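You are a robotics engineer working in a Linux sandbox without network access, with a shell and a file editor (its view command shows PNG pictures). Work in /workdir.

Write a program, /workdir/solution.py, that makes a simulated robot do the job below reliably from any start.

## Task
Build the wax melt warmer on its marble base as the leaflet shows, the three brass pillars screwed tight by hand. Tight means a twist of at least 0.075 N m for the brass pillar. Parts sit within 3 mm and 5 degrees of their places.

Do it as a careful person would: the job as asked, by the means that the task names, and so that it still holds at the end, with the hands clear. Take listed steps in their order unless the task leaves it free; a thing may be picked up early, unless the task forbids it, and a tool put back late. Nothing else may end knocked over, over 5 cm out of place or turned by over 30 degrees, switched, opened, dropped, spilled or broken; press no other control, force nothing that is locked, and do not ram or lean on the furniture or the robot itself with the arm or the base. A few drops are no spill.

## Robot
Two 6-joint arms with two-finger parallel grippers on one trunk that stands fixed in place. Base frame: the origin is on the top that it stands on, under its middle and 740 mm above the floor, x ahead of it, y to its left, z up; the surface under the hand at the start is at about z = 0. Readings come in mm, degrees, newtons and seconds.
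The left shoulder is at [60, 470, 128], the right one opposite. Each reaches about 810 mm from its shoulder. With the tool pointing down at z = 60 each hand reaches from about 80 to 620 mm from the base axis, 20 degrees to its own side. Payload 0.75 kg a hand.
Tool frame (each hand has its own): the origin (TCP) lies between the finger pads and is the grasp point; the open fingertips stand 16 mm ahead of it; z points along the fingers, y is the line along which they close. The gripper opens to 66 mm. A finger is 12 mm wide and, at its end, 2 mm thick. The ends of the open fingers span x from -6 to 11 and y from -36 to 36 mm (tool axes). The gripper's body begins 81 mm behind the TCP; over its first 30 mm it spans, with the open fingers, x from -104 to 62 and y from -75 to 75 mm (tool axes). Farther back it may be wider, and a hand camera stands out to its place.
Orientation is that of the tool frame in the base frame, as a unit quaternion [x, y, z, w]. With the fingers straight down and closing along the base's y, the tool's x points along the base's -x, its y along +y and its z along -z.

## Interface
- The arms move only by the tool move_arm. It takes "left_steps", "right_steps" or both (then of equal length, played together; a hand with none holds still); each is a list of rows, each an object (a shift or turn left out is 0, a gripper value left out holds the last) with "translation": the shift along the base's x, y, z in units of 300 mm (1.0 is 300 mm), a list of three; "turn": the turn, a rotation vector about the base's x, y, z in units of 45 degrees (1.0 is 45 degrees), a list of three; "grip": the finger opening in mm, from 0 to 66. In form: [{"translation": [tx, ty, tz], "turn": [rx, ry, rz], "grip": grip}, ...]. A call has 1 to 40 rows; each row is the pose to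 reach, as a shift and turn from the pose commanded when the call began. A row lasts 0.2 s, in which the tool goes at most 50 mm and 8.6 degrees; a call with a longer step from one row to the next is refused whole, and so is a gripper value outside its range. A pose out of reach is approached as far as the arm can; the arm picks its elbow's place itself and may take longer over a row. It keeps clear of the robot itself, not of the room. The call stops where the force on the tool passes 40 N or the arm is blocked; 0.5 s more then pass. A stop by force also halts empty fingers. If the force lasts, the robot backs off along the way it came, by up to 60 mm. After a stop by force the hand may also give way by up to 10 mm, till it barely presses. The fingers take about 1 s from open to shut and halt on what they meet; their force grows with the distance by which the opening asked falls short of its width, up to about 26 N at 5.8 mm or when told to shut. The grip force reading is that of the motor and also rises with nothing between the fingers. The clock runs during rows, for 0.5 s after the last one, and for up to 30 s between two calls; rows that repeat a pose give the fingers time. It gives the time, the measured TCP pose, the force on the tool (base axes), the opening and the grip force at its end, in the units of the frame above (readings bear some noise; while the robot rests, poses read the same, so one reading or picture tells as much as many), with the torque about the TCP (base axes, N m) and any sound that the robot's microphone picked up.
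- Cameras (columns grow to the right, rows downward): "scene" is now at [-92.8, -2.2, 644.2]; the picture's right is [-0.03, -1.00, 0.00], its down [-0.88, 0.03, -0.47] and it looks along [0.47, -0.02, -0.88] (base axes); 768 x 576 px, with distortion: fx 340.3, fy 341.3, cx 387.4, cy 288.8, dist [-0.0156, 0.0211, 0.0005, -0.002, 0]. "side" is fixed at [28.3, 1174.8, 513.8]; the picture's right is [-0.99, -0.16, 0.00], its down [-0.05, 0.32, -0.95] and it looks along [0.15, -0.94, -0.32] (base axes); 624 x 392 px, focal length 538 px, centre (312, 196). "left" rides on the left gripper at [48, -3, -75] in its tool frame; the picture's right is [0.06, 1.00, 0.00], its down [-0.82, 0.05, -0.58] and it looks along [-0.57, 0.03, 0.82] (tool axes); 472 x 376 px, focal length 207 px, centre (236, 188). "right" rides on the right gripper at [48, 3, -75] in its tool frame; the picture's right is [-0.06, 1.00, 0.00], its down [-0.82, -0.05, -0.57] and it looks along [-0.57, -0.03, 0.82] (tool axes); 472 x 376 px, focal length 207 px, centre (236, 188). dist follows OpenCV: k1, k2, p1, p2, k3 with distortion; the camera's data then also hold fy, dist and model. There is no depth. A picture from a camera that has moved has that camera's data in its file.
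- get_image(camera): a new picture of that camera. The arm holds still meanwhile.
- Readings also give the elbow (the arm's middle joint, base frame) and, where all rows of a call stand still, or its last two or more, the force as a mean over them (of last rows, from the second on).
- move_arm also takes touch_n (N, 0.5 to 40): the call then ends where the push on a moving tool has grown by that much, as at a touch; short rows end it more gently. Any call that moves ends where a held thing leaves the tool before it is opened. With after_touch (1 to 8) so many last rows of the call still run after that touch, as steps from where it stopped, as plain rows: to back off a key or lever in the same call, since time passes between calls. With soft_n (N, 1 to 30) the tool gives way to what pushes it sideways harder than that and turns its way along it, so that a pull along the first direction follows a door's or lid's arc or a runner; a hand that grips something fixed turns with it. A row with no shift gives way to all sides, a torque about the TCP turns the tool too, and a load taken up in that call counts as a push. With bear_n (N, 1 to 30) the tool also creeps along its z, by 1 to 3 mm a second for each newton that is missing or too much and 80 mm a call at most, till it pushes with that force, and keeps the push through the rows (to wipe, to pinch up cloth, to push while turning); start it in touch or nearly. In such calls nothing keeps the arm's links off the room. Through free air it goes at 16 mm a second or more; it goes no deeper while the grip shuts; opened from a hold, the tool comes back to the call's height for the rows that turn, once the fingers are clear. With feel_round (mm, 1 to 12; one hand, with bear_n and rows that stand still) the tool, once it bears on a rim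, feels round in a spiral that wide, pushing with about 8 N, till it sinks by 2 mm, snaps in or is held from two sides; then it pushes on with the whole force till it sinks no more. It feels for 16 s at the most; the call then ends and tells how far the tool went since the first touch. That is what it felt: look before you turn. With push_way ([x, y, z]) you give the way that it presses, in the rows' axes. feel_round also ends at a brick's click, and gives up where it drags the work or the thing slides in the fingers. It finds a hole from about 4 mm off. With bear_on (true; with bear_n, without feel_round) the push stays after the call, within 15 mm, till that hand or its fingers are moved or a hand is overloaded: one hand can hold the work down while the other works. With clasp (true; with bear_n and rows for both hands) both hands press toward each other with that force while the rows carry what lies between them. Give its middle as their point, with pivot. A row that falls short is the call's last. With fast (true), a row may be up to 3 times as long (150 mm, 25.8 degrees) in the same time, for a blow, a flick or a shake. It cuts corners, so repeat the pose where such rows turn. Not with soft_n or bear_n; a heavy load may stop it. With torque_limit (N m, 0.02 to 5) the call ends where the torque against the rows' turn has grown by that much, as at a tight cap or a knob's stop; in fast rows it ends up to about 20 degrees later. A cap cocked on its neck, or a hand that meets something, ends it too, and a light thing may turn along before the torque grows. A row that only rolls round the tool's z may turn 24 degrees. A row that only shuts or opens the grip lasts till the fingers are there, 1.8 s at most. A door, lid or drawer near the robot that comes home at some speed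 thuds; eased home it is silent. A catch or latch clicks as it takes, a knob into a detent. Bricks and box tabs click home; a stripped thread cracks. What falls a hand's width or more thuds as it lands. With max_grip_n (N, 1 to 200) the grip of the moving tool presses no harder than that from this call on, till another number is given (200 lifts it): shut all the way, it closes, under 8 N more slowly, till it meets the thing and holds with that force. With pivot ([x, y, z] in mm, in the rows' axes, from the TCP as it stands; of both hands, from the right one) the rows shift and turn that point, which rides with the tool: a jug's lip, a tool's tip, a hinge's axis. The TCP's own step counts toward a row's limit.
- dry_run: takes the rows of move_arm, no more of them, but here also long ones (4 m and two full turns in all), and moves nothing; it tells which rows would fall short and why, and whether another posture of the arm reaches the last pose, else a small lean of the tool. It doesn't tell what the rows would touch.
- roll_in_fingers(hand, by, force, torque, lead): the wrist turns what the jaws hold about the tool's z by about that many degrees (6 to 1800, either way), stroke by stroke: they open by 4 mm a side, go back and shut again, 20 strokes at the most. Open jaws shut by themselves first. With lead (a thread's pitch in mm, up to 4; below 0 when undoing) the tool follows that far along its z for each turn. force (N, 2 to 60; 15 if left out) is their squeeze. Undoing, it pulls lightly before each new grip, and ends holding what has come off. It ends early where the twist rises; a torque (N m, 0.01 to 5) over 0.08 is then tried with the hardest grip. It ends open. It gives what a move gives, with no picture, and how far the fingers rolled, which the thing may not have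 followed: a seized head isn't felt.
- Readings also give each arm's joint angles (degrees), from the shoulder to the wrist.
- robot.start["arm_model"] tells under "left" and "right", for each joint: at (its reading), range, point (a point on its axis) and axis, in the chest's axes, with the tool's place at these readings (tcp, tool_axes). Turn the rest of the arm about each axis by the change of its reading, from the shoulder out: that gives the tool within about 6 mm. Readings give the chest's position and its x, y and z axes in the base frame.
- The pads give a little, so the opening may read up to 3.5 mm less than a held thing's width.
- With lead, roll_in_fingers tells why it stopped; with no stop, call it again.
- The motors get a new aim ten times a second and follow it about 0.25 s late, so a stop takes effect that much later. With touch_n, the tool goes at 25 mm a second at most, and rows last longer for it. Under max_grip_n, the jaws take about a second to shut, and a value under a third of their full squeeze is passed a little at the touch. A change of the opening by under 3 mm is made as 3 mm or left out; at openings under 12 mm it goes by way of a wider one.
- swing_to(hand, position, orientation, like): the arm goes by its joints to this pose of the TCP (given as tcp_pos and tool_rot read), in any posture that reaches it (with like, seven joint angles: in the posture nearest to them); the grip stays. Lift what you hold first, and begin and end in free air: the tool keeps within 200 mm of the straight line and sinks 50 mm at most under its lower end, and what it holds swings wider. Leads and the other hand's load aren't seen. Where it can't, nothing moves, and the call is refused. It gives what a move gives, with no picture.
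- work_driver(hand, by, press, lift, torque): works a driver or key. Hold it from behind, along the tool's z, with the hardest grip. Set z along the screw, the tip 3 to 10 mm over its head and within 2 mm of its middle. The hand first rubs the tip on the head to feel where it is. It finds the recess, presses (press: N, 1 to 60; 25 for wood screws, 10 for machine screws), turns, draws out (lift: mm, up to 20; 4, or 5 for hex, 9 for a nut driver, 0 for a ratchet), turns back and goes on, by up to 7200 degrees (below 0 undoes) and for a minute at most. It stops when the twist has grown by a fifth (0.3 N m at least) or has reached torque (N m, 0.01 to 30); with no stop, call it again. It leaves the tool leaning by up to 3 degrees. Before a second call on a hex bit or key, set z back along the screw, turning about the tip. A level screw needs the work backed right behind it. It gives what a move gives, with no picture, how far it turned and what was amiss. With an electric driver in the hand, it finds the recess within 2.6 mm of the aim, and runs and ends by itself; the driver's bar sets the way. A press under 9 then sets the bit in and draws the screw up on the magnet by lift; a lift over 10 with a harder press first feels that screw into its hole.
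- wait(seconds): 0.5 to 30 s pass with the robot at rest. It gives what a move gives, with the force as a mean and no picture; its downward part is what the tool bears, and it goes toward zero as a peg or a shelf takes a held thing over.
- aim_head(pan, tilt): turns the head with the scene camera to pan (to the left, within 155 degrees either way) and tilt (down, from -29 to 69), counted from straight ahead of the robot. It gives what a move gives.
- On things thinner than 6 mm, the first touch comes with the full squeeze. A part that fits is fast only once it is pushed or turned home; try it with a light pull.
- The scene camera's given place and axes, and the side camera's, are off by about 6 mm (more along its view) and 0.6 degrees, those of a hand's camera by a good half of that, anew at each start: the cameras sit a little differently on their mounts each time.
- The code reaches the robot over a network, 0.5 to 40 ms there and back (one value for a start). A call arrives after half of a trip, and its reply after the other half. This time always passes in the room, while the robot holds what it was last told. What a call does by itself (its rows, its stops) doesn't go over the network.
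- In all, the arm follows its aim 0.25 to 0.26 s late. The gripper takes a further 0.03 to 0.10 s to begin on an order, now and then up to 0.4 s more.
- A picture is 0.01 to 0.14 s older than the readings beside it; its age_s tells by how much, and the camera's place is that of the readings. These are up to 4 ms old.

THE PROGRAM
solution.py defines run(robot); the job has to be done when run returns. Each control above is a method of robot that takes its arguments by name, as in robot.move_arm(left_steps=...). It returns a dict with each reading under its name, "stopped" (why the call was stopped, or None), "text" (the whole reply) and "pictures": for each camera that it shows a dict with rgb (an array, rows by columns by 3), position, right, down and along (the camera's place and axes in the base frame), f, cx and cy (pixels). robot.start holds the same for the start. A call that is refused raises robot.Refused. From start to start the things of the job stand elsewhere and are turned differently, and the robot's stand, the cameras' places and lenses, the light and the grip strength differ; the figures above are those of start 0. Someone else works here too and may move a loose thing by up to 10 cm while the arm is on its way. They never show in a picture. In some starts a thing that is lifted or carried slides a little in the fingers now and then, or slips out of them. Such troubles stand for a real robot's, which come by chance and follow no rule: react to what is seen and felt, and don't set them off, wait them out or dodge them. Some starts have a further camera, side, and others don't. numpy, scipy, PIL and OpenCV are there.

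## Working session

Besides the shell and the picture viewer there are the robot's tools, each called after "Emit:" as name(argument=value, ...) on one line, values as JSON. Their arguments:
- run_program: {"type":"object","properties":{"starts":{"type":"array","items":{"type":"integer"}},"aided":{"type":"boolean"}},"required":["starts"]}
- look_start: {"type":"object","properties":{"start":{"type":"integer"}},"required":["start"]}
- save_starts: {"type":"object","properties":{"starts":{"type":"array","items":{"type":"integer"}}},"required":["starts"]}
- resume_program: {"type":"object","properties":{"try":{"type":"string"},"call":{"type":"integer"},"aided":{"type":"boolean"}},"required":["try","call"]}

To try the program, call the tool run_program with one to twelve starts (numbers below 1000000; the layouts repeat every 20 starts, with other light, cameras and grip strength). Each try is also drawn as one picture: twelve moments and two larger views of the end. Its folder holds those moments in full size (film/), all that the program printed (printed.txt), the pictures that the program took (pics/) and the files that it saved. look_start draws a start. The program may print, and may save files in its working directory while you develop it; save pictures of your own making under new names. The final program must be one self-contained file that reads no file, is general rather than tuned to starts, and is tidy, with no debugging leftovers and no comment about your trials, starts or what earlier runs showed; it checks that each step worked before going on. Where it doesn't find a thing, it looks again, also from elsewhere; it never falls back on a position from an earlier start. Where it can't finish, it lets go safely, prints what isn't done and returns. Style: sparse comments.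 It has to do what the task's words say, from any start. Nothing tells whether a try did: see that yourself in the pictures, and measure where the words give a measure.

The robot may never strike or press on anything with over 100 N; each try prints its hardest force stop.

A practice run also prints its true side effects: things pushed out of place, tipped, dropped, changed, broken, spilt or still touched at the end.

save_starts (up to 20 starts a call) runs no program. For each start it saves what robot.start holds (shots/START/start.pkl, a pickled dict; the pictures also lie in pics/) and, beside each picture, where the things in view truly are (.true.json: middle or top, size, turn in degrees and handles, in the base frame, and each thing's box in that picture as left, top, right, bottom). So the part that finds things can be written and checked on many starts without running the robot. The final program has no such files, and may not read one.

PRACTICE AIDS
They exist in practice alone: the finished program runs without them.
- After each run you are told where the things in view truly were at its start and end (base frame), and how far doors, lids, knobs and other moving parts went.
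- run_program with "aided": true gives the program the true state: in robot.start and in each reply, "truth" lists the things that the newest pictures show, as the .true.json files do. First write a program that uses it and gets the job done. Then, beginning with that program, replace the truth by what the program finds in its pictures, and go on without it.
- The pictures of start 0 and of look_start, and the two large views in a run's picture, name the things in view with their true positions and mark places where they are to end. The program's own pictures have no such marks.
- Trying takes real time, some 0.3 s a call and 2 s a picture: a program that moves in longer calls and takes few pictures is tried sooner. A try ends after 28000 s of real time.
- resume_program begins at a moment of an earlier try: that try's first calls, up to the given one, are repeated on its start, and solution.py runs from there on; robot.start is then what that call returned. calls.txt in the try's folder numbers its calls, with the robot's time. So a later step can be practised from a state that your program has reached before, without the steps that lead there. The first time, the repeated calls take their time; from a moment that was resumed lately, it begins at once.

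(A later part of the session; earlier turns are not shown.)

```bash
cd /workdir && cat src/f_job.py
```

```text
# ---- The job ----

TRACKING = (3, 3, 3, 0.6, 0.6, 2)
PADS = (2.4, 0, 10)


class Room:
    """Distances from balls to groups of convex pieces. The first group keeps an extra margin."""

    def __init__(self, groups):
        planes = [piece.planes @ inv(T) for group in groups for piece, T in group]
        self.planes, self.margins = np.vstack(planes), np.eye(len(groups))[0] * 15
        self.pieces, self.groups = (np.cumsum([0] + [len(p) for p in parts[:-1]]) for parts in (planes, groups))

    def gaps(self, T, balls):
        to_planes = apply(T, balls[:, :3]) @ self.planes[:, :3].T + self.planes[:, 3]
        to_pieces = np.maximum.reduceat(to_planes, self.pieces, axis=1) - balls[:, 3:]
        return np.minimum.reduceat(to_pieces.min(0), self.groups) - self.margins

    def clearance(self, T, balls):
        return self.gaps(T, balls).min()


def level(T):
    return flat(T[0, 3], T[1, 3], 0, heading(T[:, 0]))


def grasp_of(height, direction, tilt, pads=PADS):
    """The tool in a thing's frame."""
    R = rz(direction) @ ry(-tilt) @ DOWN
    return pose(R, UP * (height - 10 + 0.08 * abs(tilt)) - R @ pads)


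def screw_grasp(direction, tilt):
    return grasp_of(SCREW_GRIP, direction, tilt, PADS if tilt else (1.5, 0, 10))


def turns(seat, step):
    return [seat @ flat(0, 0, 0, a) for a in range(0, 360, step)]


def vacant(parent, seats):
    return [seat for seat in seats if all(norm(gap(seat, thing.local)[:2]) > 10 for thing in parent.children)]


def crown_shift(view, pillar, across):
    """How far along its axis a pillar's top must be moved to look as it did when it was gripped."""
    shifts = np.array([[z, y] for z in np.arange(-17, 4, 0.25) for y in np.arange(-1.5, 1.6, 0.5)])
    reliefs = view.relief(apply(pillar.T, CROWN) + (shifts @ [pillar.T[:3, 2], across])[:, None])
    likeness = np.corrcoef(pillar.crown, reliefs)[0, 1:]
    return shifts[likeness.argmax(), 0] if likeness.max() > 0.5 else 0.0


def pane_slip(view, pane, pressed, others):
    """The pose, among those slid and turned between the pads, at which a held pane's visible corners show best."""
    corners, pad = PANE_CORNERS * np.sign([pane.local[0, 0], 1, 1]), apply(inv(pane.local), PADS)
    shifts = np.array([[x, 0, z] for x in np.arange(-3, 3.1, 0.5) for z in np.arange(-17, 6, 0.5)])
    across = [[-0.45, 0.5, 0.5, -0.45], [0, 0.7, 0.7, 0], [-0.45, 0.5, 0.5, -0.45]]
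    found, open_sight = [], view.hidden(apply(pane.T, corners[-24:]), others).mean() < 0.7
    for pitch in np.arange(-15, 15.1, 0.5):
        T = pane.T @ pose(ry(pitch), pad) @ flat(0, -pad[1], -pad[2])
        uv = view.pixels(apply(T, corners + shifts[:, None])).reshape(-1, 3, 2, 3, 4, 2)
        amber = sample(view.tint("amber"), uv).mean(3)
        fall = ((amber[:, :, 0] - amber[:, :, 1]) * across).sum(2)
        below_top = uv[:, 1, 1, 2, 0, 1] > uv[:, 2, 0, 0, 0, 1]  # else the top corner hides the bottom one
        fall[:, 2] *= open_sight & below_top
        score = (fall / (abs(fall) + 0.15)).sum(1) - 0.02 * shifts[:, 0] ** 2 - 0.008 * abs(shifts[:, 2])
        found.append((score.max() - (0.005 if pressed else 0.07) * abs(pitch), T @ flat(*shifts[score.argmax()])))
    return max(found, key=score_of)[1]


def pitched(pitch, shift):
    """A pane in its slot, turned about one bottom corner, which is shifted inward."""
    side = np.sign(pitch)
    return pose(ry(pitch), [side * (33.7 - shift), 0, 0]) @ flat(-side * 33.7, 0)


def presses(thing, depth):
    """Heights to aim at in turn, each with the height under which the thing then counts as down."""
    if depth <= 2:
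        return [(0, 2), (-2, 2.8), (-5, 3.5)]
    gentle = [(depth - 5, -9)] if thing.model is PILLAR else []
    return gentle + [(-3, 0.3 * depth), (-7, depth - 2.5 if thing.height < 30 else depth / 2)]


def open_width(thing):
    return min(66.0, thing.width + (10 if thing.model is WAX and thing.parent else 18))


class Job:
    def __init__(self, robot):
        self.robot = robot
        self.arms = [Arm(robot, "left"), Arm(robot, "right")]
        self.things = make_things()
        self.base = self.things["base"]
        self.all = [thing for root in self.things.values() for thing in root.family()]
        self.fixed, self.head_shift = solids(ROBOT, np.eye(4)), np.zeros(3)
        self.scenery, self.wall, self.before = [], 0.0, None

    # -- Looking --

    def groups(self, skip=()):
        there = [thing for thing in self.all if thing not in skip and not thing.root().lost and not thing.lost]
        return [self.fixed, self.scenery] + [solids(thing.model, thing.T) for thing in there]

    def room(self, skip=()):
        robot, *others = self.groups(skip)
        return Room([robot + solids(WALL, flat(self.wall, 0))] + others)

    def known(self, skip=()):
        return sum(self.groups(skip), [])

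    def nearest(self, point):
        return min(self.arms, key=lambda arm: norm(arm.shoulder - point))

    def head_view(self):
        for arm in self.arms:
            self.park(arm)
        view = View(self.robot.get_image(camera="scene")["pictures"]["scene"])
        view.T[:3, 3] += self.head_shift
        return view

    def survey(self):
        """Find all things on the table with the head camera."""
        view = self.head_view()
        leaflet = find_leaflet(view)
        self.scenery, self.wall = solids(LEAFLET, leaflet), apply(leaflet, LEAFLET[0].P)[:, 0].max()
        for thing in self.things.values():
            thing.lost = True
        for thing in self.things.values():
            view.solids = self.known()
            score, T = find_on_table(view, thing)
            if score > 0.2:
                thing.lost = False
                thing.put(level(T))
        view.solids = self.known()
        self.scenery += solids(find_tubes(view), np.eye(4))

    def overviews(self, near):
        yield self.head_view()
        sweep = [np.array([x, y, 0]) for y in (0, 280, -280) for x in (220, 420)]
        for spot in [np.clip(near, [160, -400, 0], [500, 400, 0])] + sweep:
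            arm = self.nearest(spot)
            self.travel(arm, self.viewpoint(arm, spot, distance=200))
            yield arm.look()

    def find(self, thing):
        """Look for a lost thing in the seats near where it was, then on the table from several places."""
        last, tumbled = thing.T, thing.body and self.before and (thing.fell or len(thing.not_at) > 2)
        for parent, seat in thing.likely if thing.model is PILLAR or not tumbled else ():
            if parent and norm(gap(last, parent.T @ seat)[:2]) < 50:
                thing.put(parent.T @ seat, parent)
                self.seated(None, thing)
                if not thing.lost:
                    return
        if tumbled:
            return self.rescue(thing)
        thing.likely, best = [], (0.0, None)
        thing.put(level(last))
        for view in self.overviews(last[:3, 3]):
            view.solids = view.solids + self.known()
            best = max(best, find_on_table(view, thing), key=score_of)
            if best[0] > 0.45:
                break
        if best[0] < 0.15:
            raise Failure("the %s is not to be found" % thing.name)
        thing.lost = False
        thing.put(level(best[1]))

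    def sight(self, view, thing, radius, sigma=(5, 5, 1, 0.4, 0.4, 3)):
        """Look for a standing thing, with what is on it, near where it was; if it is there, note its pose."""
        own, model = view.solids, thing.assembly()
        view.solids = own + sum(self.groups(thing.family())[2:], [])
        last = thing.T if thing.parent else level(thing.T)
        sigma = np.multiply(sigma, [1, 1, 1, 1, 1, 1 if thing.period else 0.01])
        best = (0.55, None)
        for reach in sorted({min(radius, r) for r in (12, 25, 60)}):
            T = last
            if reach:
                _, T = search(view, model, T, reach, 2 + reach / 40, range(-8, 9, 4) if thing.period else [0], blur=2)
            T, share, count = fit(view, model, T, sigma, (10, 7, 5, 3, 2, 2))
            if reach and thing.model is PLATE:
                _, T = search(view, PIN_HOLES + SECTORS, T, 1, 1, range(-60, 60, 2))
                T, share, count = fit(view, model, T, sigma, (4, 3, 2, 2))
            if share > best[0] and count >= 20:
                best = (share + 0.02, T)
        view.solids = own
        if best[1] is not None:
            thing.put(best[1], thing.parent)
        return best[1] is not None

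    def track(self, view, root, radius, sigma=TRACKING):
        """Sight a thing that stands on the table; if it is gone, it is lost."""
        if not (self.sight(view, root, radius, sigma) or (radius < 45 and self.sight(view, root, 45))):
            root.lost = True
            root.not_at.append(root.T[:2, 3])
            raise Trouble("the %s is not where it was" % root.name)

    def in_hand(self, view, arm, pressed):
        """Measure how the held thing lies in the fingers, where it may have slid, or turned if it was pressed on."""
        thing, frame = arm.children[0], arm.T @ flat(0, 0, 8)
        if not arm.holds(thing):
            raise Trouble("the %s has left the fingers" % thing.name)

        def refit(sigma, drops=(0,)):
            best = (15, thing.T)
            for drop in drops:
                T, share, count = fit(view, thing.model, raised(thing.T, -drop), sigma, (12, 8, 5, 3, 2, 2), frame)
                if share > 0.35 and count > 1.05 * best[0]:
                    best = (count, T)
            thing.put(best[1], arm)

        swing = 0.3 if thing.model in (HOLDER, LIGHT, DISH) else 3 if pressed else 1.2
        if thing.model is PANE:
            thing.put(pane_slip(view, thing, pressed, self.known([thing])), arm)
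        elif thing.model is PILLAR:
            for _ in range(2):
                refit([0.15, 0.5, 0.1, 0.4, swing, 0.4])
                thing.local = thing.local @ flat(0, 0, crown_shift(view, thing, frame[:3, 1]))
        else:
            refit([1, 0.5, 2.5, 0.4, swing, 0.4], (0, 4, 9))
        if thing.model is PLATE:
            score, T = search(view, PIN_HOLES + SECTORS, thing.T, 0, 1, np.arange(-6, 6.1, 0.5))
            thing.put(T if score > 0.1 else thing.T, arm)

    def seated(self, arm, thing):
        """Look whether a thing sits where it was put, first from where this arm is.

        If it does not, note where it is or that it is lost."""
        if thing.model is PANE:
            return self.slotted(arm, thing)
        seat, parent, middle = thing.local, thing.parent, flat(0, 0, thing.height / 2)
        for yaw in [None] * bool(arm) + [0, 70, -70]:
            if yaw is not None:
                arm = self.nearest(thing.T[:3, 3])
                self.travel(arm, self.viewpoint(arm, (thing.T @ middle)[:3, 3], yaw, distance=75))
            view, thing.lost, local = arm.look(), False, thing.local
            if parent:
                thing.put(thing.T)
                self.sight(view, parent.root(), 0 if yaw is None else 12, TRACKING)
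                thing.put(parent.T @ local, parent)
            if self.sight(view, thing, 0, (2, 2, 2, 2, 2, 2)) or self.sight(view, thing, 20, (4, 4, 5, 5, 5, 4)):
                off = gap(seat @ middle, thing.local @ middle)
                good = norm(off[:2]) < (2.3 if thing.model is WAX else 4) and abs(off[2]) < 3.5 and norm(off[3:5]) < 4
                if not parent or (yaw is not None and not good):
                    return not parent
                if good:
                    thing.local = seat
                    return True
        thing.lost = True
        return False

    def slotted(self, arm, pane):
        """Look at a pane's face, whether it stands in its slot or rides on the slot's end. Else it is lost."""
        rack, seat, point = pane.parent, pane.local, apply(pane.T, UP * 38)
        depth = CHANNEL_DEPTH if rack is self.base else SLOT_DEPTH
        leans = [pose(rot([a, 0, 0]), [0, 0, 0]) for a in (-5, -2.5, 0, 2.5, 5)]
        rides = [T @ pitched(side * a, 68.1 - depth / np.tan(np.radians(a)))
                 for T in leans for side in (1, -1) for a in np.arange(10.5, 20, 0.5)]
        outward = heading(pane.T[:3, 1] * np.copysign(1, (point - rack.T[:3, 3]) @ pane.T[:3, 1]))
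        for aside in (0, 45, -45):
            yaws = {a: wrap(outward + aside - a.azimuth(point)) for a in self.arms}
            arm = arm if arm and abs(yaws[arm]) < 135 else min(self.arms, key=lambda a: abs(yaws[a]))
            self.travel(arm, self.viewpoint(arm, point, np.clip(yaws[arm], -135, 135), 50, 75), grip=66)
            view = arm.look()
            self.sight(view, rack, 12, TRACKING)
            straight, riding = (best_match([view], PANE_FACE, [pane.T @ T for T in poses], grid(2, 0.7), 1.0)
                                for poses in (leans, rides))
            pane.lost = max(straight[0], riding[0]) < 0.42
            if not pane.lost:
                pane.local = seat if straight[0] > riding[0] - 0.05 else inv(rack.T) @ riding[1]
                return pane.local is seat
        return False

    def viewpoint(self, arm, point, yaw=0.0, back=10.0, distance=120.0):
        """A free pose from which the hand's camera sees this point."""
        room, balls = self.room(arm.children), self.balls(arm)
        for distance in np.arange(distance, distance + 130, 15):
            T = arm.eased(arm.aim(point, yaw) @ flat(back, 0, -distance), point)
            T[0, 3] -= max(0, apply(T, UP * -110)[0] + 145 - self.wall)  # room for the hand to turn
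            if room.clearance(T, balls) > 20:
                break
        return T

    def calibrate(self):
        sightings, miss = [], np.inf
        for arm in self.arms:
            arm.offset, arm.mount = np.zeros(6), arm.finger_mount
        for arm in self.arms:
            count = 0
            for yaw, back, distance in ((0, 10, 170), (-80, 10, 130), (80, 10, 130), (0, 110, 130), (0, 0, 110)):
                self.travel(arm, self.viewpoint(arm, apply(self.base.T, UP * DECK), yaw, back, distance))
                view, known = arm.look(), self.base.T
                if self.sight(view, self.base, 25 if count else 60, (20, 20, 20, 5, 5, 5)):
                    sightings.append((arm, arm.q, inv(view.T) @ self.base.T))
                    (known, miss), count = calibrate(self.arms, sightings), count + 1
                self.base.put(known)
            if count < 3 or miss > 6:
                raise Trouble("the hands' cameras could not be tuned on the base")

    # -- Moving about --

    def balls(self, arm, opening=None):
        balls = hand_balls(arm.opening if opening is None else opening)
        for thing in arm.children:
            balls = np.vstack([balls, as_balls(apply(thing.local, thing.hull()), 1)])
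        return balls

    def lifted(self, arm, T, dz):
        """T raised; where that is out of reach, tilted about the lowest point of the hand or of what it holds."""
        T = raised(T, dz)
        return arm.eased(T, apply(T, arm.children[0].local[:3, 3] if arm.children else [0, 0, 16]))
< truncated lines 315-545 >
...)
                self.approach(arm, thing, grasp, open_width(thing))
                self.pick(arm, thing, grasp)
            things[:] = [thing]
            self.place(arm, thing, parent, seat, depth)
            if thing.model is not PILLAR or parent is not self.base:
                self.withdraw(arm, thing)
                if not self.seated(arm, thing):
                    raise Trouble("the %s does not sit right" % thing.name)
            return thing

        return self.persist(attempt, tries)

    def stations(self, thing):
        """Where a thing can be put down between two grasps, as (parent, seats, depth)."""
        block, stand = self.things["block"], self.things["stand"]
        if thing.model is PILLAR:
            return [(block, turns(seat, 15), HOLE_DEPTH) for seat in vacant(block, HOLES)]
        if thing.model is PANE:
            racks = (self.base, CHANNELS, CHANNEL_DEPTH), (stand, SLOTS, SLOT_DEPTH)
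            return [(rack, turns(seat, 180), depth) for rack, seats, depth in racks for seat in vacant(rack, seats)]
        return [(None, turns(spot, 30), 2) for spot in self.free_spots(thing, 360)]

    def free_spots(self, thing, step=30):
        """Poses on the emptiest parts of the table, turned in these steps."""
        spots = [flat(x, y) for x in range(160, 450, 40) for y in range(-200, 210, 40)]
        room, ball = self.room([thing]), np.array([[0, 0, 10, thing.size]])
        spots.sort(key=lambda T: 0.1 * abs(T[1, 3]) - min(60, room.clearance(T, ball)))
        return [T for spot in spots[:6] for T in turns(spot, step)]

    def relay(self, things, parent, seats):
        """Put one of these things down where a hand can take it on to one of these seats."""
        best = (np.inf, None, None)
        for thing in things:
            home = thing.T, thing.parent
            for station in self.stations(thing):
                there, _, _, seat = self.plan(thing, *station[:2])
                if seat is not None:
                    thing.put(station[0].T @ seat if station[0] else seat, station[0])
                    onward = self.plan(thing, parent, seats)[0] + 50 * (station[0] is not self.base)
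                    best = min(best, (there + onward, thing, station), key=score_of)
                    thing.put(*home)
        if best[1] is None:
            raise Failure("the %s is out of reach" % things[0].name)
        return self.bring([best[1]], *best[2], tries=8, direct=True)

    # -- Picking up what has fallen --

    def suspects(self, thing):
        """Lines of sight, as (eye, point on the table), on which a fallen thing may lie."""
        for n, view in enumerate(self.overviews(thing.T[:3, 3])):
            eye, view.solids = view.T[:3, 3], view.solids + self.known()
            if n == 0:
                yield from ((eye, spot) for spot in arrivals(view, self.before, thing.size))
            score, T = find_on_table(view, thing)
            if score > 0.12:
                yield eye, eye + (apply(T, UP * 15) - eye) * eye[2] / (eye[2] - 15)

    def examine(self, thing):
        """Find a fallen thing, on the table or on other things, by looking from three sides."""
        room, best = self.room(), (0.0, None)
        for eye, foot in self.suspects(thing):
            points = np.array([p for z in range(8, 180, 6) for p in [foot + (eye - foot) * z / eye[2]]
                               if z < 27 or 0 < room.gaps(np.eye(4), as_balls([p]))[2:].min() < 25])
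            for _ in range(2):
                aim, views = points.mean(0), []
                arm, distance = self.nearest(aim), 35 + thing.size + np.ptp(points[:, 2]) / 3
                for yaw in (115, 0, -115):
                    self.travel(arm, self.viewpoint(arm, aim, yaw, 65, distance), grip=66)
                    views.append(arm.look())
                score, T = locate(views, thing, points, room)
                best, points = max(best, (score, T), key=score_of), apply(T, [UP * thing.height / 2])
                if norm(points[0] - aim) < 20 or score > 0.3:
                    break
            if best[0] > 0.22:
                break
        if best[0] < 0.19:
            raise Failure("the %s is not to be found" % thing.name)
        thing.put(best[1])

    def righting(self, thing):
        """The best (effort, arm, tool where it takes, tool where it sets down) to turn a thing toward upright."""
        room, balls = self.room([thing]), hand_balls(open_width(thing)) - [0, 0, 0, 4]
        axis, held, tilts = thing.T[:3, 2], thing.parent, (0, 15, -15, 30, -30, 40, -40, 50)
        as_usual = axis[2] > 0.7 or thing.model in (PLATE, PILLAR)
        point = apply(thing.T, UP * (thing.grip - 10 if as_usual else thing.height / 2)) - UP * 2 * (thing.model is PILLAR)
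        directions = range(0, 360, 15) if abs(axis[2]) > 0.94 else heading(axis) + np.array([0, 15, -15, 180, 195, 165])
        grips = [flat(*point) @ grasp_of(10, direction, tilt) for direction in directions for tilt in tilts]
        spots, best = self.free_spots(thing), (np.inf, None, None, None)
        for arm in [held] if held else self.arms:
            def rated(poses):
                return [(self.effort(arm, thing, T, 22, room, balls) + 0.2 * lean(T), T) for T in poses]

            takes = [(0, arm.T)] if held else rated(grips)
            puts = [min(rated(spot @ grasp_of(30, 0, tilt) for spot in spots), key=score_of) for tilt in tilts]
            for (a, P), (b, Q) in itertools.product(takes, puts):
                T = Q @ inv(P) @ thing.T
                askew = np.degrees(np.arccos(np.clip(T[2, 2], -1, 1))) + 100 * abs(P[:3, 1] @ axis)
                if a + b + 2 * askew < best[0]:
                    best = (a + b + 2 * askew, arm, P, raised(Q, -apply(T, thing.hull())[:, 2].min()))
        return best

    def set_down(self, arm, thing):
        """Put a held thing on a free part of the table, as nearly upright as the arm can."""
        put = self.righting(thing)[3]
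        if put is None:
            raise Failure("there is no room to put down the %s" % thing.name)
        self.travel(arm, raised(put, 22))
        arm.move(raised(put, -3), speed=30, free=False)
        arm.grip(min(66, thing.width + 8))
        thing.put(level(thing.T))
        arm.move(self.lifted(arm, arm.T, 55), speed=60)

    def rescue(self, thing):
        """Stand a fallen thing on the table, with a quarter turn at a time. A pillar is kept in the hand instead."""
        for _ in range(6):
            if thing.parent in self.arms and thing.model is PILLAR:
                thing.lost = False
                return
            if thing.parent in self.arms:
                self.set_down(thing.parent, thing)
            thing.put(thing.T)
            self.examine(thing)
            if thing.T[2, 2] > 0.96 and thing.T[2, 3] < 5:
                thing.lost, thing.likely = False, []
                return thing.put(level(thing.T))
            _, arm, take, _ = self.righting(thing)
            if arm is None or (thing.model is PLATE and thing.T[2, 2] < 0.1):
                break
            self.travel(arm, self.lifted(arm, take, 45), grip=open_width(thing))
            grasp = inv(thing.T) @ take
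            thing.put(best_match([arm.look()], thing.body, [thing.T], grid(6, 1), 1.5)[1])
            take = thing.T @ grasp
            arm.move(raised(take, 10), take, speed=60)
            arm.settle(take, apply(take, PADS), 1.0)
            self.pick(arm, thing, grasp)
        raise Failure("the fallen %s cannot be stood up" % thing.name)

    # -- Screwing --

    def span(self, pillar, arm, tilt):
        """The longest clockwise run of directions in which this arm can hold the pillar."""
        room, balls = self.room([pillar, self.base]), hand_balls(24)
        foot, best, span = flat(*pillar.T[:3, 3]), [], []
        for direction in arm.azimuth(foot[:3, 3]) + np.arange(150, -151, -5):
            T = foot @ grasp_of(SCREW_GRIP, direction, tilt)
            span = span + [direction] if arm.reaches(T, 1) and room.clearance(T, balls) > 6 else []
            best = max(best, span, key=len)
        return best

    def stroke(self, pillar, span, arm, tilt, sweep, step, limit):
        """Take a new hold on a pillar and turn it clockwise, a step a row. True if the twist reached the limit."""
        def hold(direction):
            return flat(*pillar.T[:3, 3]) @ screw_grasp(direction, tilt)

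        now = span[0] + wrap(heading(-arm.T[:, 0]) - span[0] + 150) - 150
        first = min(span[0], max(now, span[-1] + sweep))
        last = max(span[-1], first - sweep)
        arm.grip(24)
        if not tilt and lean(arm.T) < 2:
            arm.roll(arm.command[5] + now - first)
        else:
            arm.move(hold(first), speed=110)
        self.sight(arm.look(), self.base, 4, TRACKING)
        miss = gap(arm.T, hold(first))
        if norm(miss[:2]) > 1.2 or abs(miss[2]) > 5 or norm(miss[3:5]) > 1.2:
            arm.move(hold(first), speed=60)
            arm.settle(hold(first), hold(first)[:3, 3], 0.9)
        arm.relax(0.4, grip=0, max_grip_n=200)
        if arm.opening > pillar.width:
            arm.grip(0)
        if not arm.holds(pillar):
            pillar.lost = True
            raise Trouble("the fingers missed the pillar")
        begun = heading(-arm.T[:, 0])
        if tilt:
            poses = [hold(d) for d in np.linspace(first, last, int((first - last) / min(step, 7)) + 2)[1:]]
            free = arm.follow(poses, free=False, torque_limit=limit)
        else:
            free = arm.roll(arm.command[5] + first - last, step, torque_limit=limit)
        pillar.turned += wrap(begun - heading(-arm.T[:, 0]) - 150) + 150
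        pillar.local = flat(*pillar.local[:2, 3], DECK + max(0, 3 - pillar.turned / 360))
        return not free

    def screw(self, pillar):
        """Run a pillar down until it seats, twist it as hard as the fingers can, and test the twist."""
        def merit(span, arm, tilt):
            return len(span) * (0.3 if tilt else 1) - 0.2 * tilt + 3 * (arm is holder)

        def twist(sweep, step, limit):
            return self.stroke(pillar, span, arm, tilt, sweep, step, limit)

        holder = next((arm for arm in self.arms if arm.shut), None)
        options = [(self.span(pillar, arm, tilt), arm, tilt) for arm in self.arms for tilt in (0, 10, 18, 26, 34)]
        span, arm, tilt = max(options, key=lambda option: merit(*option))
        if len(span) < 8:
            raise Failure("a pillar is out of reach for screwing")
        if arm is not holder:
            if holder:
                self.withdraw(holder, pillar)
            self.approach(arm, pillar, screw_grasp(span[0] - heading(pillar.T[:, 0]), tilt), 30)
        test, early = 0.09, 0
        for _ in range(40):
            if not twist(300, 15, 0.05):
                continue
            if pillar.turned < 900 and early < 4:  # too soon to be the seat
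                early += 1
                continue
            twist(30, 5, 0.14)
            if twist(30, 5, test):
                self.withdraw(arm, pillar)
                if not self.seated(arm, pillar):
                    raise Trouble("a pillar does not sit right")
                return
            test = max(0.078, test - 0.006)
        raise Trouble("a pillar does not get tight")

    # -- The steps --

    def prepare(self):
        """Find the things, and tune the hands' cameras and the head's on the base."""
        self.head_shift = np.zeros(3)
        self.survey()
        if self.base.lost:
            self.find(self.base)
        self.calibrate()
        base = self.base.T
        self.survey()
        shift = gap(self.base.T, base)[:3]
        if self.base.lost or norm(shift) > 45:
            raise Trouble("the base has moved")
        for thing in self.things.values():
            thing.put(base if thing is self.base else flat(*shift) @ thing.T)
        self.head_shift, self.scenery = shift, [(piece, flat(*shift) @ T) for piece, T in self.scenery]

    def stack(self, name, below, z, depth):
        thing, self.before = self.things[name], self.head_view()
        self.bring([thing], self.things[below], turns(flat(0, 0, z), thing.period or 15), depth)

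    def fill(self, model, seats, step, depth):
        """Bring a loose thing of this kind to the vacant seat on the base that is hardest to reach."""
        loose = [thing for thing in self.all if thing.model is model and thing.parent is not self.base]
        choices = [turns(seat, step) for seat in vacant(self.base, seats)]
        hardest = max(choices, key=lambda choice: min(self.plan(thing, self.base, choice)[0] for thing in loose))
        return self.bring(loose, self.base, hardest, depth)

    def add_pillar(self):
        self.before = self.head_view()
        pillar = self.fill(PILLAR, STUDS, 15, STUD_DEPTH)
        seat = pillar.local

        def attempt():
            if pillar.parent is not self.base:
                self.bring([pillar], self.base, turns(seat, 15), STUD_DEPTH)
            self.screw(pillar)

        self.persist(attempt, 5)

    def add_pane(self):
        self.fill(PANE, CHANNELS, 180, CHANNEL_DEPTH)

    def steps(self):
        return ([("finding the parts", lambda: self.persist(self.prepare, 4)),
                 ("the teal holder in the brass ring", lambda: self.stack("holder", "base", DECK, 5.5)),
                 ("the night light in the holder", lambda: self.stack("light", "holder", 19, 7))]
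                + [("pillar %d screwed tight" % n, self.add_pillar) for n in (1, 2, 3)]
                + [("pane %d in its channel" % n, self.add_pane) for n in (1, 2, 3)]
                + [("the top plate on the pins", lambda: self.stack("plate", "base", DECK + 95, 10)),
                   ("the dish on the collar", lambda: self.stack("dish", "plate", 11, 6)),
                   ("the wax melt in the dish", lambda: self.stack("wax", "dish", 11, 2))])

    def finish(self):
        """Put down whatever is still held, and take the hands away."""
        def safely(action, *args):
            for thing in self.all:
                thing.lost = False
            with suppress(Failure):
                self.persist(lambda: action(*args), 2)

        def let_go(arm, station):
            if arm.children and station:
                self.bring(arm.children[:], *station, tries=1, direct=True)
            elif arm.children:
                self.set_down(arm, arm.children[0])

        safely(self.recover)
        for arm in self.arms:
            for station in self.stations(arm.children[0]) + [None] if arm.children else ():
                safely(let_go, arm, station)
            safely(self.park, arm)


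def run(robot):
    job = Job(robot)
    steps = job.steps()
    try:
        while steps:
            steps[0][1]()
            steps.pop(0)
    except Exception as reason:
        print("Stopped: %s. Not done: %s." % (reason, "; ".join(name for name, _ in steps)))
    job.finish()
```

```bash
cd /workdir && sed -n 310,550p src/f_job.py
```

```text
    def lifted(self, arm, T, dz):
        """T raised; where that is out of reach, tilted about the lowest point of the hand or of what it holds."""
        T = raised(T, dz)
        return arm.eased(T, apply(T, arm.children[0].local[:3, 3] if arm.children else [0, 0, 16]))

    def travel(self, arm, goal, **options):
        for other in self.arms:
            if other is not arm:
                self.park(other)
        self.cross(arm, goal, **options)

    def cross(self, arm, goal, **options):
        """Up, across at the least height that clears everything, and down."""
        if arm.adrift:
            arm.anchor()
        start, room = arm.T, self.room(arm.children)
        balls = self.balls(arm, max(arm.opening, options.get("grip", 0)))
        low = norm(gap(start, goal)[:2]) < 60 or (arm.children and not any(thing.lost for thing in self.all))
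        routes = []
        for z in range(40 if low else 140, 340, 20):
            a, b = (self.lifted(arm, T, z - T[2, 3]) if z > T[2, 3] + 4 else T for T in (start, goal))
            legs = [(start, a), (b, goal)]
            worst = min(room.clearance(T, balls) for T in arm.between(a, b, np.linspace(0, 1, 25)))
            ends = min(room.clearance(T, balls) for leg in legs for T in arm.between(*leg, [0.25, 0.5, 0.75]))
            routes.append((min(worst, ends + 15), [T for T in (a, b) if T is not start and T is not goal]))
            if worst > 20:
                break
        arm.move(*max(routes, key=score_of)[1], goal, speed=130 if arm.children else 200, **options)

    def park(self, arm):
        goal = arm.aim(arm.shoulder + [230, arm.sign * 20, 130])
        if arm.parked:
            return
        if not self.scenery:
            arm.anchor()
            arm.move(goal, speed=200)
        else:
            self.cross(arm, goal)
        arm.parked = True

    def recover(self):
        """Note what has left the fingers, and get clear after a stop."""
        for arm in self.arms:
            for thing in arm.children:
                if not arm.holds(thing):
                    thing.put(level(thing.T))
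                    thing.lost = thing.fell = True
            with suppress(Trouble):
                if arm.shut and not arm.children:
                    arm.grip(min(66, arm.opening + 10))
                if arm.adrift:
                    arm.stops.append(arm.T)
                    arm.move(self.lifted(arm, arm.T, 40), speed=60, free=False)

    def persist(self, action, tries):
        stops = sum(len(arm.stops) for arm in self.arms)
        for _ in range(tries):
            try:
                for thing in self.all:
                    if thing.lost:
                        self.find(thing)
                return action()
            except (Trouble, self.robot.Refused) as trouble:
                why = str(trouble)
                self.recover()
            if sum(len(arm.stops) for arm in self.arms) > stops + 3:
                break
        raise Failure(why)

    # -- Choosing an arm and a grasp --

    def effort(self, arm, thing, T, lift, room, balls):
        """What speaks against this tool pose with a straight lift from it; infinite if it cannot be."""
        if not (arm.reaches(T) and arm.reaches(raised(T, lift))):
            return np.inf
        gaps = np.min([room.gaps(raised(T, dz), balls) for dz in (0, 20, 40)], 0)
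        if gaps.min() < (6 if thing.model is PANE else 1):
            return np.inf
        roll, far = abs(ik(arm.shoulder, T)[5]), max(0, stretch(arm.shoulder, raised(T, lift)) - 540)
        stops = sum(norm(gap(S, T)[:2]) < 30 and norm(gap(S, T)[3:]) < 20 for S in arm.stops)
        tight = (np.maximum(0, 16 - gaps) ** 2).sum()
        return 0.2 * tight + 0.05 * roll + 0.15 * far + 0.01 * max(0, far - 20) ** 2 + 25 * stops

    def grasps(self, thing):
        """Each way (effort, arm, grasp) to take a thing."""
        if thing.parent in self.arms:
            yield 0, thing.parent, inv(thing.local)
            return
        room, balls = self.room([thing, thing.parent]), hand_balls(open_width(thing))
        for tilt in (8, 14, 20) if thing.model is PANE else (0, 8, -8, 15, -15, 22, 30, 38):
            for arm in self.arms:
                for direction in (0, 180) if thing.period == 180 else np.arange(0, 360, 15) - heading(thing.T[:, 0]):
                    grasp = grasp_of(thing.grip, direction, tilt)
                    T = thing.upright() @ grasp
                    awkward = max(tilt, -2 * tilt)
                    if thing.model is PLATE:
                        awkward += max(0, 20 - abs(wrap(direction - 60, 120)))  # no pin hole would be in sight
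                    yield awkward + self.effort(arm, thing, T, 22 if thing.parent else 10, room, balls), arm, grasp

    def plan(self, thing, parent, seats):
        """The best (effort, arm, grasp, seat) to take a thing to one of these seats on its parent, or on the table."""
        room, balls = self.room([thing, parent]), hand_balls(min(66, thing.width + 6))
        best, known = (np.inf, None, None, None), {}
        for taking, arm, grasp in self.grasps(thing):
            for seat in seats if taking < best[0] else ():
                T = (parent.T @ seat if parent else seat) @ grasp
                key = (arm, *T.round(1).flat)
                if key not in known:
                    known[key] = self.effort(arm, thing, T, 16, room, balls)
                if taking + known[key] < best[0]:
                    best = (taking + known[key], arm, grasp, seat)
        return best

    # -- Taking and setting down --

    def approach(self, arm, thing, grasp, opening):
        """Bring the open fingers round a thing."""
        planned, clear = thing.T, thing.height - apply(grasp, UP * 16)[2] + 8

        def goal(dz):
            return self.lifted(arm, thing.upright() @ grasp, dz)

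        for radius in (45, 12, 12):
            self.travel(arm, goal(clear + 18), grip=opening)
            before = thing.T
            self.track(arm.look(), thing.root(), radius, (5, 5, 1, 0.4, 0.4, 3))
            moved = gap(planned, thing.T)
            if norm(moved[:3]) > 15 or abs(moved[5]) > 8:
                raise Trouble("the %s has moved" % thing.name)
            if norm(gap(before, thing.T)[:2]) < 4:
                break
        if opening < thing.width + 12:
            arm.move(goal(clear), speed=70)
            arm.settle(goal(clear), apply(goal(clear), UP * 16), 1.0)
        arm.move(goal(10), goal(0), speed=70)
        arm.settle(goal(0), apply(goal(0), UP * 8), 1.0, 4)

    def withdraw(self, arm, thing):
        arm.grip(min(66, thing.width + (6 if thing.model is WAX else 8)))
        arm.move(self.lifted(arm, arm.T, thing.T[2, 3] + thing.height - arm.T[2, 3] + 42), speed=70)

    def pick(self, arm, thing, grasp):
        """Shut the fingers on the thing that lies between them, and lift it."""
        arm.grip(0, thing.force)
        thing.likely, thing.misses = [(thing.parent, thing.local)], 0
        if not arm.holds(thing):
            arm.grip(open_width(thing))
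            arm.move(self.lifted(arm, arm.T, 40), speed=70)
            thing.lost = True
            raise Trouble("the fingers missed the %s" % thing.name)
        aside = apply(inv(arm.T) @ thing.T, UP * thing.grip)[1]
        thing.put(nudge(thing.T, np.r_[-arm.T[:3, 1] * aside, 0, 0, 0]), arm)
        if thing.model in (PANE, PILLAR):  # the flat pads square it
            thing.local = nudge(inv(grasp), gap(inv(grasp), thing.local) * [1, 0, 1, 0, 1, 0])
        if thing.model is PILLAR:
            thing.crown = arm.look().relief(apply(thing.T, CROWN))
        arm.move(raised(arm.T, 22), speed=50, free=False)
        if not arm.holds(thing):
            raise Trouble("the %s has left the fingers" % thing.name)

    def entry(self, thing, depth, again=0):
        """The point that enters first, the thing's pose at the mouth of its seat, and its way in.

        A pane feels for its slot with one corner, and with the other one after a miss."""
        if thing.model is not PANE:
            return np.zeros(3), flat(0, 0, depth), []
        side = np.sign(thing.local[0, 0]) * (-1) ** again
        mouth = raised(pitched(5 * side, 4), depth)
        feel = ((0, 0, -3), (0, 2, -3), (0, -2, -3), (0, 0, -5), (5.5, 0, -5))
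        way = [flat(x * side, y, z) @ mouth for x, y, z in feel]
        return np.array([side * 33.7, 0, 0]), mouth, way + [flat(side, 0, depth - 7)]

    def place(self, arm, thing, parent, seat, depth):
        """Lower the held thing into its seat, which is that deep; lift and aim anew while it stays on the rim."""
        def target():
            return parent.T @ seat if parent else seat

        def goal(T):
            return arm.eased(target() @ T @ inv(thing.local), apply(target() @ T, tip))

        def look(pressed):
            view, before = arm.look(), target()
            self.in_hand(view, arm, pressed)
            if parent and thing.model is not PLATE:
                self.track(view, parent.root(), 6)
            if norm(gap(before, target())[:2]) > 12 or lean(goal(np.eye(4)) @ thing.local @ inv(target())) > 3.5:
                raise Trouble("the %s or its place has moved" % thing.name)

        def off():
            return (inv(target()) @ thing.T)[:3, 3]

        thing.likely, thing.misses = [(parent, seat)] + thing.likely[-1:], thing.misses + 1
        tip, mouth, way = self.entry(thing, depth)
        self.travel(arm, goal(raised(mouth, 22)))
        look(thing.misses > 1 and thing.model is not PANE)
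        asides = [(0, 0)] * 3
        if thing.model is not PANE or thing.misses > 2:
            asides += [(0, 1.5), (0, -1.5), (1.5, 0), (-1.5, 0)]
        for again, aside in enumerate(asides):
            tip, mouth, way = self.entry(thing, depth, again)
            arm.move(goal(raised(mouth, 8)), speed=50)
            look(again)
            over = flat(*aside, 3) @ mouth
            arm.move(goal(over), speed=50)
            arm.settle(goal(over), apply(target() @ over, tip), 0.7)
            for dz, left in presses(thing, depth):
                arm.move(*(goal(flat(*aside) @ T) for T in way * (dz == -3) + [flat(0, 0, dz)]), speed=25, free=False)
                down = off()[2] < left and norm(off()[:2]) < 4
                if down or off()[2] > depth - 1 > 1:
                    break
            if down and thing.model in (WAX, PILLAR):
                look(False)
                beside, above = (1.3, 4.5) if thing.model is WAX else (3, 3.5)
                down = norm(off()[:2]) < beside and off()[2] < above
            if down and arm.holds(thing):
                return thing.put(target(), parent)
        raise Trouble("the %s does not go in" % thing.name)

    def bring(self, things, parent, seats, depth, tries=14, direct=False):
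        """Take one of these things to one of these seats. A pillar on its stud stays in the fingers."""
        def attempt():
            for thing in things:
                if thing.parent is parent and any(np.allclose(thing.local, seat) for seat in seats):
                    return thing
            _, arm, grasp, seat, thing = min((self.plan(t, parent, seats) + (t,) for t in things), key=score_of)
            stuck = thing.parent is arm and thing.misses > (0 if thing.model is PLATE else 2)
            if not direct and (arm is None or stuck):
                things[:] = [self.relay(things, parent, seats)]
                raise Trouble("the %s needs another grasp" % thing.name)
            if arm is None:
                raise Trouble("the %s is out of reach" % thing.name)
            if thing.parent is not arm:
                if thing.model is PLATE and parent:
                    self.travel(arm, self.lifted(arm, parent.T @ seat @ grasp, 35))
                    self.track(arm.look(), parent, 12)
                self.approach(arm, thing, grasp, open_width(thing))
                self.pick(arm, thing, grasp)
            things[:] = [thing]
            self.place(arm, thing, parent, seat, depth)
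            if thing.model is not PILLAR or parent is not self.base:
```

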